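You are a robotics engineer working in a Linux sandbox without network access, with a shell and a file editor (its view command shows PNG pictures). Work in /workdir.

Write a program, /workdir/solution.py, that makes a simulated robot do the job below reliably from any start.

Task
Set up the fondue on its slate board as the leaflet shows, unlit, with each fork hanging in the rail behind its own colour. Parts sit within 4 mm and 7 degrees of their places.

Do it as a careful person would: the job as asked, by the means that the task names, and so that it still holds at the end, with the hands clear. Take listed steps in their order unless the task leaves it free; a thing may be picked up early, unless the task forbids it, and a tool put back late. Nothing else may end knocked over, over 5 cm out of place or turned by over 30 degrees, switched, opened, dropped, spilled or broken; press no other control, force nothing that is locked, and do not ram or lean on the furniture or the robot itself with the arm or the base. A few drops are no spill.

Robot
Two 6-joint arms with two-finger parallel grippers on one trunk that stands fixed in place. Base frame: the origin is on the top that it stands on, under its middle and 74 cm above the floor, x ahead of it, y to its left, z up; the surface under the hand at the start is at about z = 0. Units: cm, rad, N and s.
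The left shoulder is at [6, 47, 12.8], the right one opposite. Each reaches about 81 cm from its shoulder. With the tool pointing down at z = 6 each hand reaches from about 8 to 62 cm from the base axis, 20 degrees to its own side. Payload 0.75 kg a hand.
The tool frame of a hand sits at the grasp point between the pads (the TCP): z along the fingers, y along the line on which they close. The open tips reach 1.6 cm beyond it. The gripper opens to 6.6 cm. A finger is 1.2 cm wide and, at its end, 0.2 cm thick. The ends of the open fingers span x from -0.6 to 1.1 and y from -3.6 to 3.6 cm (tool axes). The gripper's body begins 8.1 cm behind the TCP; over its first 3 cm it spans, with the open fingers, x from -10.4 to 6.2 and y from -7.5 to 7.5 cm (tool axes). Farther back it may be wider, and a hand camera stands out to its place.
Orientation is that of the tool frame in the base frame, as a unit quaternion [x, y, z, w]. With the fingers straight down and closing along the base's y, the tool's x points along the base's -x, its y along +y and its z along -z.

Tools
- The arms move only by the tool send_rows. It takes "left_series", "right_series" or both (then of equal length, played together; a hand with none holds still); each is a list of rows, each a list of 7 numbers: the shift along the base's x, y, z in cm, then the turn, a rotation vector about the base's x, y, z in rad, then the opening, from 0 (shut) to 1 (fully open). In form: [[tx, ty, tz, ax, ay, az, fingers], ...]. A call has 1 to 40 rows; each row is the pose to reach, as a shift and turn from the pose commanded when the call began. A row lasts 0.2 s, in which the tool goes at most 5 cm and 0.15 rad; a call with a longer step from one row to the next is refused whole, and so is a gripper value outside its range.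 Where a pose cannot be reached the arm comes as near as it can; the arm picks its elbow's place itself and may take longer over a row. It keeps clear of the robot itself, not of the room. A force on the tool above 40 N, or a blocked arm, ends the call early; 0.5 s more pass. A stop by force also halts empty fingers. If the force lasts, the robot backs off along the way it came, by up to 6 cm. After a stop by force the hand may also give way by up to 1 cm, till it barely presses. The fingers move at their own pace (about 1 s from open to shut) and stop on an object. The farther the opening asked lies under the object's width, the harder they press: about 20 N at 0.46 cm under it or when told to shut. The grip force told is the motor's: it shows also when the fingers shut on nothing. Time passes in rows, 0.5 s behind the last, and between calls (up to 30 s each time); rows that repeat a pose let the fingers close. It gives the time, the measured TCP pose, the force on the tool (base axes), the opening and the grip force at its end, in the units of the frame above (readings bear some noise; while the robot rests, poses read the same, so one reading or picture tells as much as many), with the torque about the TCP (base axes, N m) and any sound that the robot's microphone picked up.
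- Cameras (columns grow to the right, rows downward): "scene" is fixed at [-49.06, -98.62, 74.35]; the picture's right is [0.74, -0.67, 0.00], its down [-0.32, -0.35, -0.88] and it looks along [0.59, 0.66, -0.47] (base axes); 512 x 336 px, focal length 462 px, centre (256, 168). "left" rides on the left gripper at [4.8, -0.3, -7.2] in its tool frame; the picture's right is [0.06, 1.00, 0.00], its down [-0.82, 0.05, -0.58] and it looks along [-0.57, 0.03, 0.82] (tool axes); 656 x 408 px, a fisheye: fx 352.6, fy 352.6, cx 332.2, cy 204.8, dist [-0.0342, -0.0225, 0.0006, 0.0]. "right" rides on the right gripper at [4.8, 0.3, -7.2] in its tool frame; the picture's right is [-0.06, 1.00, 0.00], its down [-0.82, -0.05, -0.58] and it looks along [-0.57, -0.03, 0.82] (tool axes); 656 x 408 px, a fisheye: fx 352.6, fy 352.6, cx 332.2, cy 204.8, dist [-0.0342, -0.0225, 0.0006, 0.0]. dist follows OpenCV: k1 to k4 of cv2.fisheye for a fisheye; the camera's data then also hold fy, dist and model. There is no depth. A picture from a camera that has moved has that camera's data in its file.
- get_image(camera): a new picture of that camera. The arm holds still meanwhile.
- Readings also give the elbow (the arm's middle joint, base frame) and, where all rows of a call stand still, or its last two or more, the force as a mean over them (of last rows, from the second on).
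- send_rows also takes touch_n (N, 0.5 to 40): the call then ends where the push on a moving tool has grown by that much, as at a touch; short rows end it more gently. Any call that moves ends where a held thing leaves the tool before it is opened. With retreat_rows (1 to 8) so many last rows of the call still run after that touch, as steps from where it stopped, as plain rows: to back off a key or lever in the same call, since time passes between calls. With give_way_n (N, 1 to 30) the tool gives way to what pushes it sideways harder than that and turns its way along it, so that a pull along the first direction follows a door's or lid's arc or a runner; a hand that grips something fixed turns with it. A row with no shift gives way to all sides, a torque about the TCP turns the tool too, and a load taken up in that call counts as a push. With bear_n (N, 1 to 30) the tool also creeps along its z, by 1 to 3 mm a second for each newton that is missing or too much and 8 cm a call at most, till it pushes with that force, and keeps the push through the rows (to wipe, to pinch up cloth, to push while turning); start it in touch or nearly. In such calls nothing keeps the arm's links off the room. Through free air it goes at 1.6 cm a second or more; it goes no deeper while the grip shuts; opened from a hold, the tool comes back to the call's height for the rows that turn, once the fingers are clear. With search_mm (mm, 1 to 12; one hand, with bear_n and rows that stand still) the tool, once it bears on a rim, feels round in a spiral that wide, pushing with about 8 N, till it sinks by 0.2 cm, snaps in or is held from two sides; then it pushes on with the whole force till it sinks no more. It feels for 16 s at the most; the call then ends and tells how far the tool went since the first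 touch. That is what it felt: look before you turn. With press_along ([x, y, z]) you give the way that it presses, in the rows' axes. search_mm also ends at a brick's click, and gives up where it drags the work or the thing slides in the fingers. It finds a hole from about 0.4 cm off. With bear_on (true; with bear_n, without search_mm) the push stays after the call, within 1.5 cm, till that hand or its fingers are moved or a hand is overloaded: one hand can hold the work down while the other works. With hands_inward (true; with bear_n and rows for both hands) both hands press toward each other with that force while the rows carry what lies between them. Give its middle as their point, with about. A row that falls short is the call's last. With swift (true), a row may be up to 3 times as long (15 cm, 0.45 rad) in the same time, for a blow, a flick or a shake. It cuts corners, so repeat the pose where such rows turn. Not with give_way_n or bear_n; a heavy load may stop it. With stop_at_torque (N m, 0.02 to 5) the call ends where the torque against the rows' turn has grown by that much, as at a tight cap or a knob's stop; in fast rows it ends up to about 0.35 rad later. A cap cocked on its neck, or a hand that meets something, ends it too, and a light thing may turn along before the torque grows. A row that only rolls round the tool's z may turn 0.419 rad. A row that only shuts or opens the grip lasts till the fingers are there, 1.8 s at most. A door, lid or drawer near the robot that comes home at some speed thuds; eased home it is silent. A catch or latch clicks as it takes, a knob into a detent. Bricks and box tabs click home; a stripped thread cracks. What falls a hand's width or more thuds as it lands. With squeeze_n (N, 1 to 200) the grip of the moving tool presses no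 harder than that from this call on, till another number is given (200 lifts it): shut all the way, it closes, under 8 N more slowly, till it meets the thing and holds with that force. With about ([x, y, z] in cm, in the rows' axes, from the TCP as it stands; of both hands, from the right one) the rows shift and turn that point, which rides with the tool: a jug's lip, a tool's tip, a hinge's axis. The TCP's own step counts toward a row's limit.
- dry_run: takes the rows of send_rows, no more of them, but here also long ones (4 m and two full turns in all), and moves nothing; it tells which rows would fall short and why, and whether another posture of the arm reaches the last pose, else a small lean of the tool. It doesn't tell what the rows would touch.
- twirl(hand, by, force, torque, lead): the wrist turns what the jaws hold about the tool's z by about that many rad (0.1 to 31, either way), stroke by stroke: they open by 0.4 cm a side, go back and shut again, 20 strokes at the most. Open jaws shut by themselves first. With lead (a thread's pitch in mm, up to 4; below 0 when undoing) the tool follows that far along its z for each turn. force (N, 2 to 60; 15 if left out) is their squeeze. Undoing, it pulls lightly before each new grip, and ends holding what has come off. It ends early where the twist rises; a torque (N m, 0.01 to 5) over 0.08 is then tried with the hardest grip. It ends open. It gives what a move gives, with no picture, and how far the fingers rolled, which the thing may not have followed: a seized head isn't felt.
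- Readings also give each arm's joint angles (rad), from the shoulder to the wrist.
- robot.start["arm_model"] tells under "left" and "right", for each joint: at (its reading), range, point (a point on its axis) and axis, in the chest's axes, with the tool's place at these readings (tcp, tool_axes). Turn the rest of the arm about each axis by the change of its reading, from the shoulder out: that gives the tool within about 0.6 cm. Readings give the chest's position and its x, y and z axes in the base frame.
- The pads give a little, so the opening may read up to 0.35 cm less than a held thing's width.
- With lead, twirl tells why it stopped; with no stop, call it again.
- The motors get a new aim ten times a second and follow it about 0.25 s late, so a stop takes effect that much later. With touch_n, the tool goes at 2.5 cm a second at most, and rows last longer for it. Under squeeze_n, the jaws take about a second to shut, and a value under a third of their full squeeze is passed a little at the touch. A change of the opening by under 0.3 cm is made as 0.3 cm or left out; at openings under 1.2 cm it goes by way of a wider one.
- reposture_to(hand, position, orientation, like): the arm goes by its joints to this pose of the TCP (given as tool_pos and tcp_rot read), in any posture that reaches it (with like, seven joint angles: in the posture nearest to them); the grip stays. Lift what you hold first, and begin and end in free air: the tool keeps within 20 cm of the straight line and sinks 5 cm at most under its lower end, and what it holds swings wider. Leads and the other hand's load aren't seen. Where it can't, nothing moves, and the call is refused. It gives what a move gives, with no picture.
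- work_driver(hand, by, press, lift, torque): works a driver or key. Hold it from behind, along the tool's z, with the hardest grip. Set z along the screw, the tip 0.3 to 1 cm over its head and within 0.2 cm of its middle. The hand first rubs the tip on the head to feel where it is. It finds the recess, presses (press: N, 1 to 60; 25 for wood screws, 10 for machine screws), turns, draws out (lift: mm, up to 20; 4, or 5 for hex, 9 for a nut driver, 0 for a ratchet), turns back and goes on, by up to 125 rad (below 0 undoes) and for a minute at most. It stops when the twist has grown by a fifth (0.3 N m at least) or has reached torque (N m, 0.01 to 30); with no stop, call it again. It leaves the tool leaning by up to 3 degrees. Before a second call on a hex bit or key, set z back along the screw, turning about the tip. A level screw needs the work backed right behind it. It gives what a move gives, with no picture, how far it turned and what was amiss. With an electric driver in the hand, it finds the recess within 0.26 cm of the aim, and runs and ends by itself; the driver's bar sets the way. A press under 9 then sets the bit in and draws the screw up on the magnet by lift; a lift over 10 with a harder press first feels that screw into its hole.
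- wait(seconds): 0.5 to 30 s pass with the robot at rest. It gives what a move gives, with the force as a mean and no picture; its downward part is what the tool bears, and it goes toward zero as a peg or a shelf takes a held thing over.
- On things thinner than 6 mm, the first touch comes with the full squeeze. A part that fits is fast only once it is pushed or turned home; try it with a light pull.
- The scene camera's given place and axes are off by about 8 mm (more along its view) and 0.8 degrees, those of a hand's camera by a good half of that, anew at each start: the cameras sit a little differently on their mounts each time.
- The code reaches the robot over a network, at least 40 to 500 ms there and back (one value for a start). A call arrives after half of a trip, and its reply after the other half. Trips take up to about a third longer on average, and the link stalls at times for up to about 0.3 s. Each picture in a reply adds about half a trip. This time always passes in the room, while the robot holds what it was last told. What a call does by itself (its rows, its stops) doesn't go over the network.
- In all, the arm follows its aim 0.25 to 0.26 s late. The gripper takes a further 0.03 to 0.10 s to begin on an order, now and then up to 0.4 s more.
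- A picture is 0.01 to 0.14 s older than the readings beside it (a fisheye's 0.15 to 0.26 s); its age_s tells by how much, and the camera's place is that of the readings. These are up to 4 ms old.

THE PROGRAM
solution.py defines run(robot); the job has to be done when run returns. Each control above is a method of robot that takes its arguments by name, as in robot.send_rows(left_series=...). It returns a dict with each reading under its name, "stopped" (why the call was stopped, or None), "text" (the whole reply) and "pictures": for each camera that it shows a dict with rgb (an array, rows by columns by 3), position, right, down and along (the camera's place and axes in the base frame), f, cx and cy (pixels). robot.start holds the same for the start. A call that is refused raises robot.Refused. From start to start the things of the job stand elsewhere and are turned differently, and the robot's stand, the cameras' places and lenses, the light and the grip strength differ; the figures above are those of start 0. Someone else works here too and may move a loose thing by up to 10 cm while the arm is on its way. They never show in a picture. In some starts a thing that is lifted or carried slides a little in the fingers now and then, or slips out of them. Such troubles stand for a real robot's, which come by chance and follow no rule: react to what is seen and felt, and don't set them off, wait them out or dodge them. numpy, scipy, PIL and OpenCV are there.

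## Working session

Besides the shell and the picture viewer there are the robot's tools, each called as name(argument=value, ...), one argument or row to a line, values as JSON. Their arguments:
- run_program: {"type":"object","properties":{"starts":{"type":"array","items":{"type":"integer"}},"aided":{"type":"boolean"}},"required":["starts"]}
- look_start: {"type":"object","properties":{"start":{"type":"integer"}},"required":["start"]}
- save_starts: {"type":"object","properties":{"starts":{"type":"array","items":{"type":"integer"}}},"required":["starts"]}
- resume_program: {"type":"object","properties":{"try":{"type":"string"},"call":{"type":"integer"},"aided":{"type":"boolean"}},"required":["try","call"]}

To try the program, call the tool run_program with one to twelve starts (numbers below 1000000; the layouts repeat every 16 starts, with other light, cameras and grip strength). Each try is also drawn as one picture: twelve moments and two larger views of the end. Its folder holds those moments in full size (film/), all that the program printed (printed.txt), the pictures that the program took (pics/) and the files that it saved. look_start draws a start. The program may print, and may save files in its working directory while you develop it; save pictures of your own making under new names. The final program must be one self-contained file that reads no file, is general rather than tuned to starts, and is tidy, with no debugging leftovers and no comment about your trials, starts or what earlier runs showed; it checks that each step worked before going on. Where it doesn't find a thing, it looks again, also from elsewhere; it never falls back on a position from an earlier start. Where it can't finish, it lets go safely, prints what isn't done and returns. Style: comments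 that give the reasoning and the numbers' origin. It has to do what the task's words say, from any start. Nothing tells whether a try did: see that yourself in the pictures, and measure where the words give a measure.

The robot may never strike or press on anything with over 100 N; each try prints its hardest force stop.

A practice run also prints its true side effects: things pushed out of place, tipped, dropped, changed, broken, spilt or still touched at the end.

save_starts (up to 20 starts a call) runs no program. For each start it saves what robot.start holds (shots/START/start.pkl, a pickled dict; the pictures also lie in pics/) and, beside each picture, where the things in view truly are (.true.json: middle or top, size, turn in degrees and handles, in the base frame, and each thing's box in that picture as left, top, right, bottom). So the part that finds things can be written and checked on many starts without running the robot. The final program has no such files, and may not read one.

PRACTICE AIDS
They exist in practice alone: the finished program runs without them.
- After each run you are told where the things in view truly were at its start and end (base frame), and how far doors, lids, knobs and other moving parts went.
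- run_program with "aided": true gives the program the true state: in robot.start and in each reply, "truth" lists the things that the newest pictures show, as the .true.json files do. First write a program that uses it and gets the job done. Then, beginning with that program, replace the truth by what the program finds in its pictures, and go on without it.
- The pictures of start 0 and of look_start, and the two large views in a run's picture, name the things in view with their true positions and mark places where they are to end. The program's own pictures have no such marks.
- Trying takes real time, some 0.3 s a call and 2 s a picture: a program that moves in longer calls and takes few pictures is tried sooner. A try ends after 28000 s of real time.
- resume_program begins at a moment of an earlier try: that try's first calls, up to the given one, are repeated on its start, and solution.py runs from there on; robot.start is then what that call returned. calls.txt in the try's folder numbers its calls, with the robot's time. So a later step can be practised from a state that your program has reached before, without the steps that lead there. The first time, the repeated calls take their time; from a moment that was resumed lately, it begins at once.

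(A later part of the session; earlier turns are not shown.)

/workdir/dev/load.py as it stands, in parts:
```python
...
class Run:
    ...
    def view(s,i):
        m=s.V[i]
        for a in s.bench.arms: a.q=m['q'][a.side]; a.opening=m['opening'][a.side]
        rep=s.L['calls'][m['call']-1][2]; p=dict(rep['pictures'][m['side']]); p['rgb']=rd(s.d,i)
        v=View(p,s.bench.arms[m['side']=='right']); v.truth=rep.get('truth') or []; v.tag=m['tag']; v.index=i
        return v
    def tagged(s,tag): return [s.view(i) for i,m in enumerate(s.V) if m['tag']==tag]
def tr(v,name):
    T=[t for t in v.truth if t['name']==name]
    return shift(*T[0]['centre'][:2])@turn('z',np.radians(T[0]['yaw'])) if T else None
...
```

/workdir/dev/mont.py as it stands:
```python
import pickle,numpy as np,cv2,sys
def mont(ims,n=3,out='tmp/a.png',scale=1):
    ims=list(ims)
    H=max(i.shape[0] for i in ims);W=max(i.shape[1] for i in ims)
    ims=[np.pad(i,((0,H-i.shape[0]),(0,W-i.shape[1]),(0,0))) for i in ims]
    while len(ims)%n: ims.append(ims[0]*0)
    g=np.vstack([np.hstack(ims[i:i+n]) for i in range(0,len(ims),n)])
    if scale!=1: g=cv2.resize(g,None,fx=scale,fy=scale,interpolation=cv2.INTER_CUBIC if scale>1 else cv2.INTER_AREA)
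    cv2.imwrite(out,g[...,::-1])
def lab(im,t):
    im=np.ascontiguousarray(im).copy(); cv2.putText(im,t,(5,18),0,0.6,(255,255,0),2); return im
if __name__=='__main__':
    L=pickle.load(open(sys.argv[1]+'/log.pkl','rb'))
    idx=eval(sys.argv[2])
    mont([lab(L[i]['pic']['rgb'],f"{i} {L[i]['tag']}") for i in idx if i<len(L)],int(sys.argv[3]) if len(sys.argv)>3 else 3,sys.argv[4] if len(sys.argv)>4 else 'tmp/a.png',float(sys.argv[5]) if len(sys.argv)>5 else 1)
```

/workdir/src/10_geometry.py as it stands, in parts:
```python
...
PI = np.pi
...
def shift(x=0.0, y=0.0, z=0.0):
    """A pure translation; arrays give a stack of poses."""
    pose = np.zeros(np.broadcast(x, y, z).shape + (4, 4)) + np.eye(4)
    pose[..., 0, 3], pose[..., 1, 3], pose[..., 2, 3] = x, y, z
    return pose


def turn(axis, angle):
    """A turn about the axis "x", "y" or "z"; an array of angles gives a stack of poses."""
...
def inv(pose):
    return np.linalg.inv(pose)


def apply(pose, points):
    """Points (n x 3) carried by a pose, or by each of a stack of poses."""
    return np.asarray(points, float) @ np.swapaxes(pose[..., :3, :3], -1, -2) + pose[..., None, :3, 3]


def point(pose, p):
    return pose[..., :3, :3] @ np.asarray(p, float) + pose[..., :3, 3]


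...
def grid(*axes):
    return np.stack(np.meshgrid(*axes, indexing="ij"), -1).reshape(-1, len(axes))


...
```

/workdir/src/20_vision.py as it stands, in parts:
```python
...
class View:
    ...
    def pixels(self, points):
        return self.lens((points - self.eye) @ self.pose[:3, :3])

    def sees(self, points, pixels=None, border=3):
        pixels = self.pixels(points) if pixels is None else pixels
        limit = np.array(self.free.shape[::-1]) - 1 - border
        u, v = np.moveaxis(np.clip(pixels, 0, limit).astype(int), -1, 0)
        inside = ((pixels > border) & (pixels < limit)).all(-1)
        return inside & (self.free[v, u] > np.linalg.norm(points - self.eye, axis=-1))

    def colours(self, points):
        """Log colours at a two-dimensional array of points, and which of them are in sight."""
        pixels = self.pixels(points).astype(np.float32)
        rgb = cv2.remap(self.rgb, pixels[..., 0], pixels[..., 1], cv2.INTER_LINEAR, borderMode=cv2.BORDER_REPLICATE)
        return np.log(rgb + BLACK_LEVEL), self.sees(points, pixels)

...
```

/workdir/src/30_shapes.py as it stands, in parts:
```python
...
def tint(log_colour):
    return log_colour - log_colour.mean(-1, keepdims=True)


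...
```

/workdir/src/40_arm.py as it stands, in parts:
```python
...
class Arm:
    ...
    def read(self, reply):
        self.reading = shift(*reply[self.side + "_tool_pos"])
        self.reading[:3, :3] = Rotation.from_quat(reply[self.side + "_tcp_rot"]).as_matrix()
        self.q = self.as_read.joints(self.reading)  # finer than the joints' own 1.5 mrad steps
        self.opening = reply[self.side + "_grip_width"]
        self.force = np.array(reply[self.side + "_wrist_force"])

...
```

View /workdir/tmp/a.png

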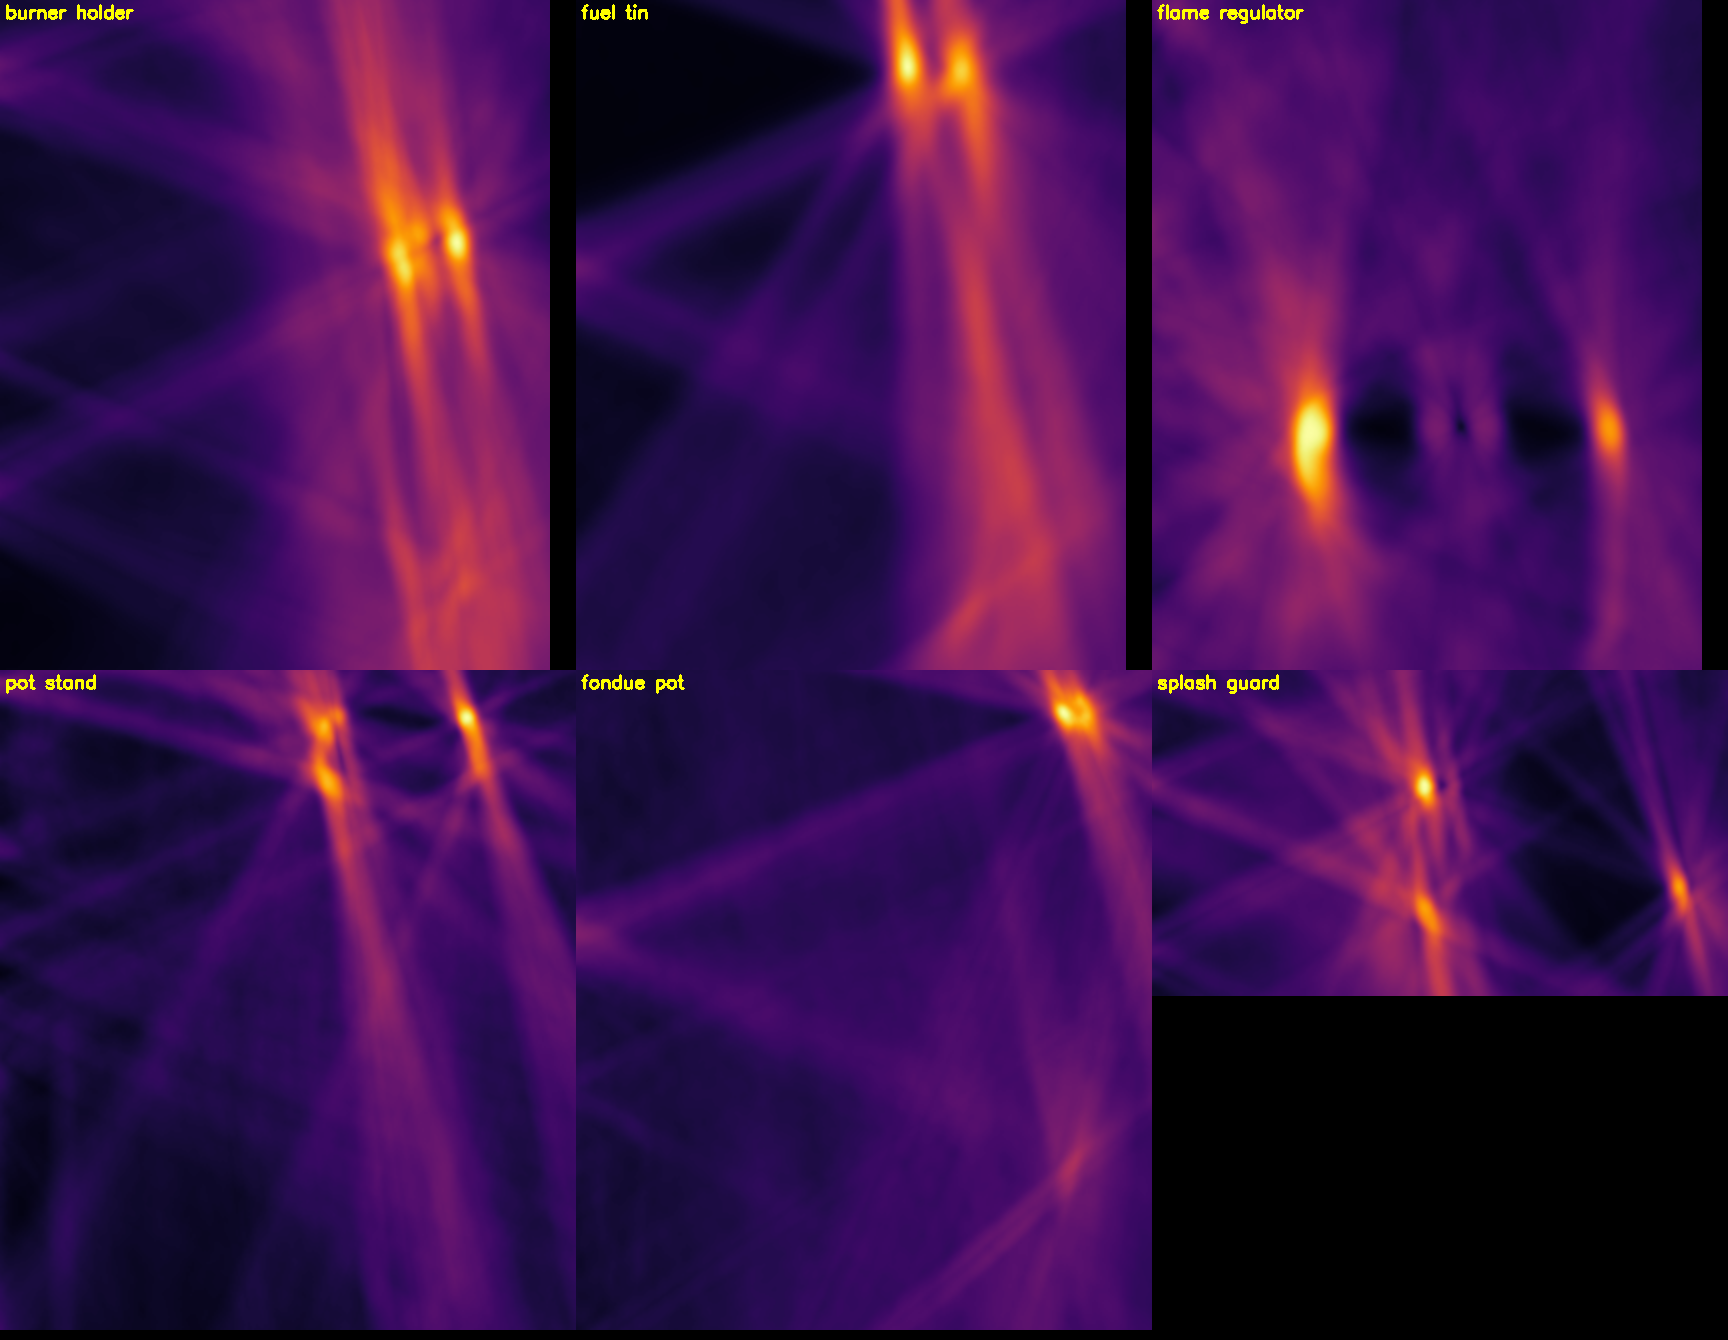

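```bash
cd /workdir && cat >> dev/load.py <<'E'
def plane(v,pose,xr,yr,res,g=1.0):
    xs=np.arange(*xr,res); ys=np.arange(*yr,res)[::-1]
    W=apply(pose,np.stack(np.broadcast_arrays(xs[None],ys[:,None],0.),-1)); px=v.pixels(W).astype('f4')
    im=cv2.remap(v.rgb,px[...,0],px[...,1],cv2.INTER_CUBIC).clip(0,255).astype('u1')
    for x in np.arange(np.ceil(xr[0]/g)*g,xr[1],g):
        for y in np.arange(np.ceil(yr[0]/g)*g,yr[1],g):
            cv2.circle(im,(int(round((x-xs[0])/res)),int(round((ys[0]-y)/res))),1,(255,0,255),-1)
        cv2.putText(im,f'{x:g}',(int((x-xs[0])/res)-4,im.shape[0]-3),0,.35,(255,255,0))
    for y in np.arange(np.ceil(yr[0]/g)*g,yr[1],g): cv2.putText(im,f'{y:g}',(0,int((ys[0]-y)/res)+4),0,.35,(255,255,0))
    return im
E
cat > tmp/x.py <<'E'
exec(open('dev/load.py').read())
P=pickle.load(open('tmp/P.pkl','rb'))
R=Run('runs/008_start0'); ims=[]
def side(v,p):
    e=point(inv(p),v.eye); return p@turn('z',np.arctan2(e[1],e[0])+PI/2)@turn('x',PI/2)
v=R.view(34); p=P[R.d,34]@shift(z=-.15); ims.append(plane(v,p@shift(z=1.6),(-3.5,9.5),(-3.3,3.3),.02))
v=R.view(36); p=P[R.d,36]@shift(z=-.15); ims.append(plane(v,p@shift(y=-.6)@turn('x',PI/2),(-3.5,9.5),(-2.3,4.3),.02))
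v=R.view(41); p=P[R.d,41]; ims.append(plane(v,p@shift(z=6),(-9.75,9.75),(-5,5),.03))
v=R.view(42); p=P[R.d,42]; print(point(inv(p),v.eye)); s=np.sign(point(inv(p),v.eye)[0]); ims.append(plane(v,p@shift(x=s*8.8)@turn('z',PI/2)@turn('x',PI/2),(-9.75,9.75),(-1,9),.03))
v=R.view(39); p=P[R.d,39]; ims.append(plane(v,p,(-9.75,9.75),(-6,6),.035))
v=R.view(38); p=P[R.d,38]; ims.append(plane(v,p,(-9.75,9.75),(-6,6),.035))
mont(ims,3)
ims=[]
for d in ('runs/008_start13','runs/008_start9'):
    R=Run(d); V=R.tagged('fork rest'); v=V[0]
    off=R.L['board']@inv(tr(R.view(3),'fondue board'))
    p=off@tr(v,'fork rest'); print([point(inv(tr(v,'fork rest')),t['centre']) for t in v.truth if t['name']=='fondue fork'])
    ims.append(plane(v,p@shift(z=1.8)@turn('z',PI/2),(-11,8.5),(-3.5,3.5),.01))
mont(ims,1,'tmp/b.png')
E
OMP_NUM_THREADS=1 python3 tmp/x.py
```

```text
[-19.06  -6.2   13.54]
[array([ 2.1 , -1.29,  1.8 ]), array([-10.56,  -1.38,   1.8 ]), array([10.43, -1.21,  1.8 ]), array([-6.34, -1.35,  1.8 ]), array([ 6.31, -1.26,  1.8 ]), array([-2.12, -1.32,  1.8 ])]
[array([ 2.05, -1.33,  1.8 ]), array([-10.51,  -1.22,   1.8 ]), array([10.48, -1.37,  1.8 ]), array([-6.29, -1.25,  1.8 ]), array([ 6.26, -1.35,  1.8 ]), array([-2.08, -1.27,  1.8 ])]
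```

View /workdir/tmp/a.png

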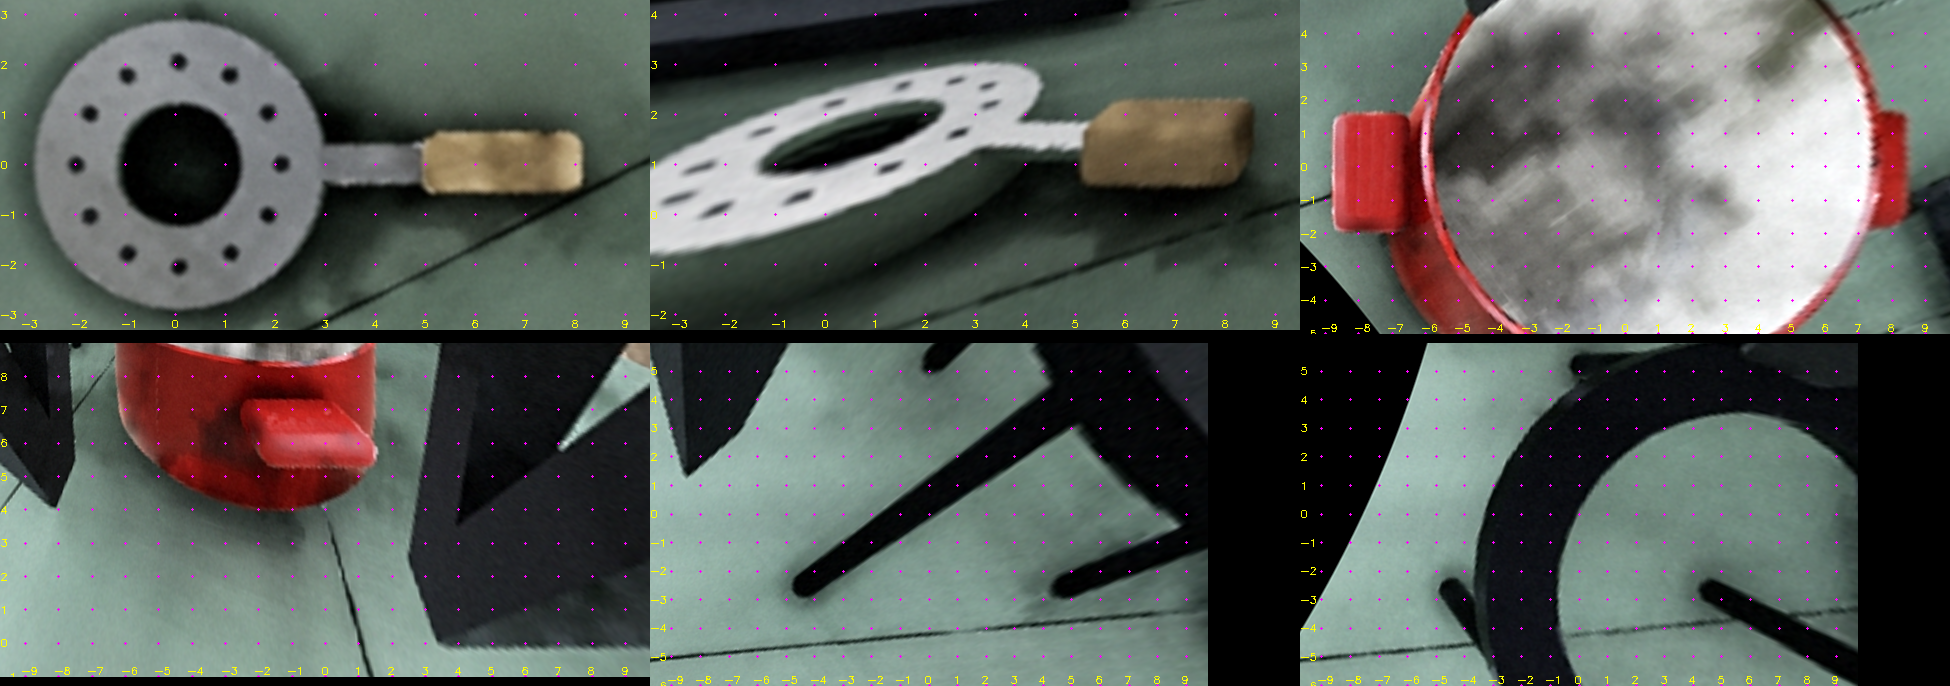

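View /workdir/tmp/b.png

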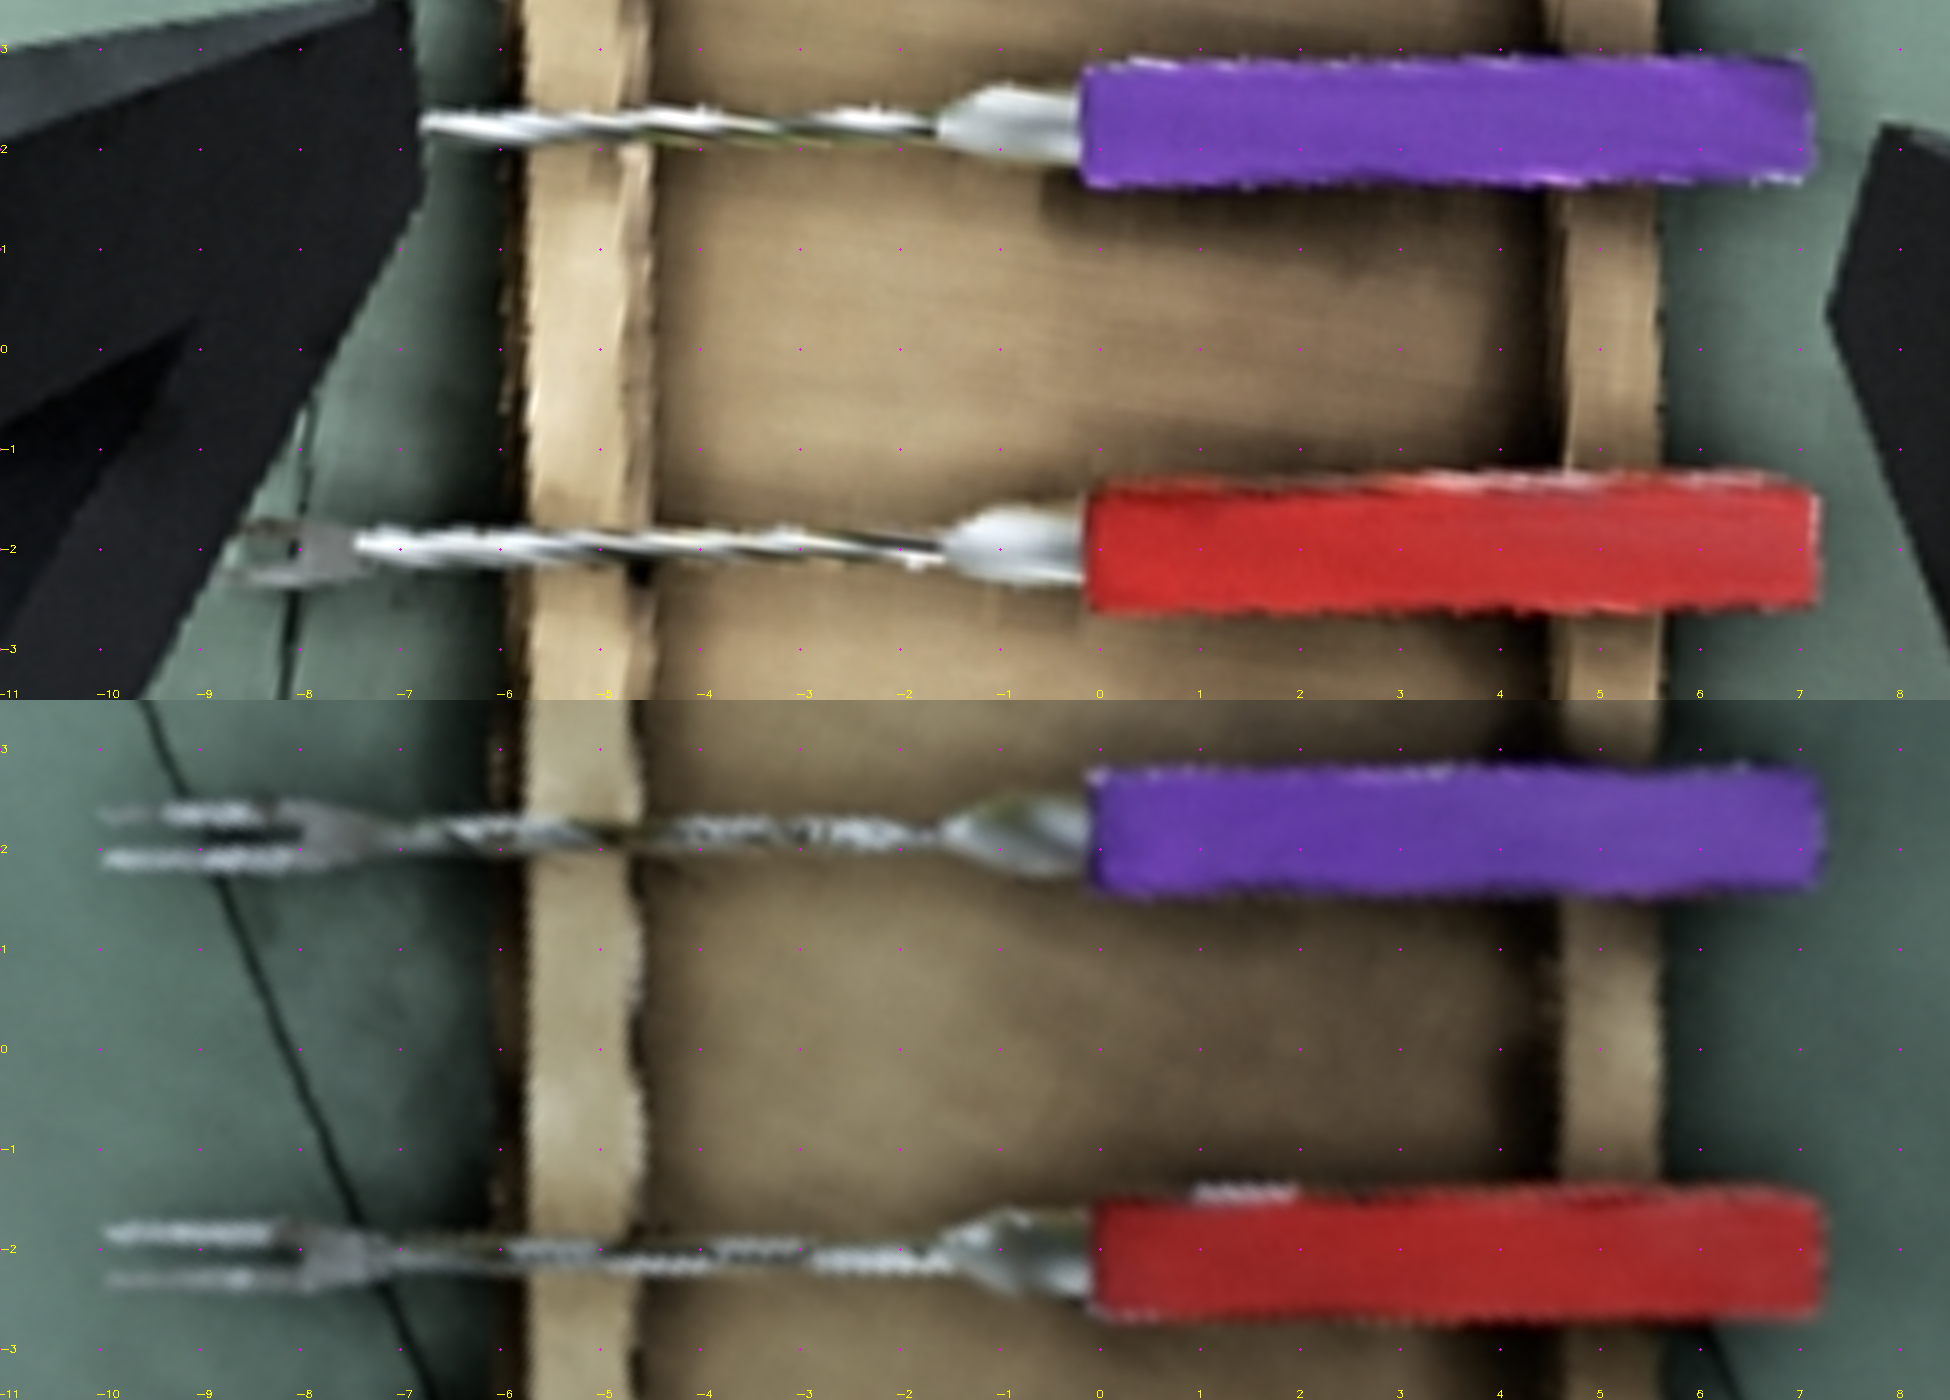

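```bash
cd /workdir && cat > tmp/x.py <<'E'
exec(open('dev/load.py').read())
ims=[]
for d in sorted(glob.glob('runs/008_*')):
    R=Run(d); V=R.tagged('survey')
    for side in('left','right'):
        C=[]
        for v in V:
            if v.arm.side==side:
                c,s=v.colours(grid(np.arange(5,60,1.),np.arange(-50,50,1.),[0]).reshape(55,100,3)); C.append(c[s])
        m=np.median(np.vstack(C),0); print(d,side,np.exp(m)-12,np.median(tint(np.vstack(C)),0))
R=Run('runs/008_start9'); V=R.tagged('survey')
off=R.L['board']@inv(tr(R.view(3),'fondue board'))
v=V[3]; p=off@tr(v,'leaflet'); ims.append(plane(v,p,(-25,25),(-16,14),.08,5))
A=[R.view(i) for i in range(len(R.V))]
top=point(p,(0,3.5,26.5)); S=sorted([a for a in A if a.sees(top[None])[0]],key=lambda a:np.linalg.norm(a.eye-top))
for v in S[:2]+[V[2]]: ims.append(plane(v,p@shift(y=-9.65)@turn('x',PI/2-.47),(-25,25),(-3,35),.08,5))
ims.append(plane(V[0],np.eye(4),(-20,30),(-15,15),.08,5))
g=[a for a in A if a.tag=='fuel tin']
base=np.array([6,47,2.]); S=sorted([a for a in A if a.sees(base[None])[0]],key=lambda a:np.linalg.norm(a.eye-base))
ims.append(plane(S[0],shift(6,47,0),(-20,30),(-20,15),.08,5))
mont(ims,3)
E
OMP_NUM_THREADS=1 python3 tmp/x.py
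```

```text
runs/008_start0 left [116.56 136.99 126.35] [-0.09  0.07  0.01]
runs/008_start0 right [ 95.67 109.45  95.85] [-0.06  0.08 -0.02]
runs/008_start13 left [111.36 134.45 127.54] [-0.11  0.07  0.03]
runs/008_start13 right [110.36 127.9  118.41] [-0.09  0.07  0.01]
runs/008_start8 left [121.59 144.35 134.32] [-0.09  0.07  0.01]
runs/008_start8 right [ 89.09 107.59 100.84] [-0.1   0.07  0.02]
runs/008_start9 left [ 97.4  113.87 102.84] [-0.08  0.08 -0.  ]
runs/008_start9 right [ 81.   101.    93.46] [-0.12  0.09  0.03]Traceback (most recent call last):
  File "/workdir/tmp/x.py", line 13, in <module>
    v=V[3]; p=off@tr(v,'leaflet'); ims.append(plane(v,p,(-25,25),(-16,14),.08,5))
              ~~~^~~~~~~~~~~~~~~~
ValueError: matmul: Input operand 1 does not have enough dimensions (has 0, gufunc core with signature (n?,k),(k,m?)->(n?,m?) requires 1)
```

View /workdir/tmp/a.png

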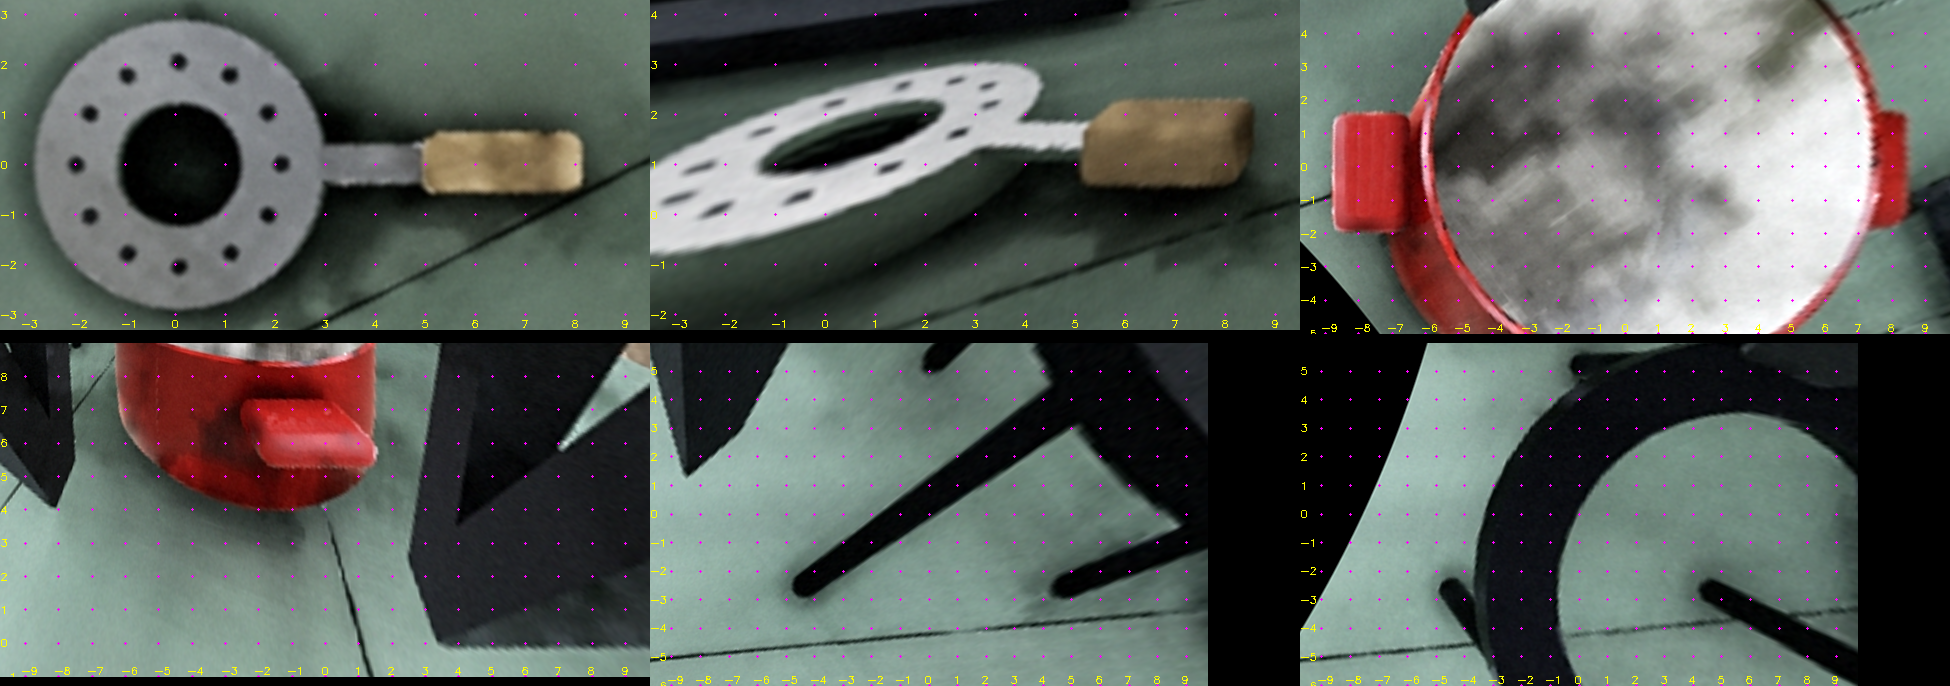

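```bash
cd /workdir && cat >> dev/load.py <<'E'
def first_truth(R):
    T={}
    for c in R.L['calls']:
        if isinstance(c[2],dict):
            for t in c[2].get('truth') or []: T.setdefault(t['name'],shift(*t['centre'][:2])@turn('z',np.radians(t['yaw'])))
    off=R.L['board']@inv(T['fondue board'])
    return {k:off@p for k,p in T.items()}
E
sed -i "s/p=off@tr(v,'leaflet')/p=first_truth(R)['leaflet']/; s/R=Run('runs\/008_start9')/R=Run('runs\/008_start8')/" tmp/x.py; rm tmp/a.png; OMP_NUM_THREADS=1 python3 tmp/x.py | tail -1
```

```text
runs/008_start9 right [ 81.   101.    93.46] [-0.12  0.09  0.03]
```

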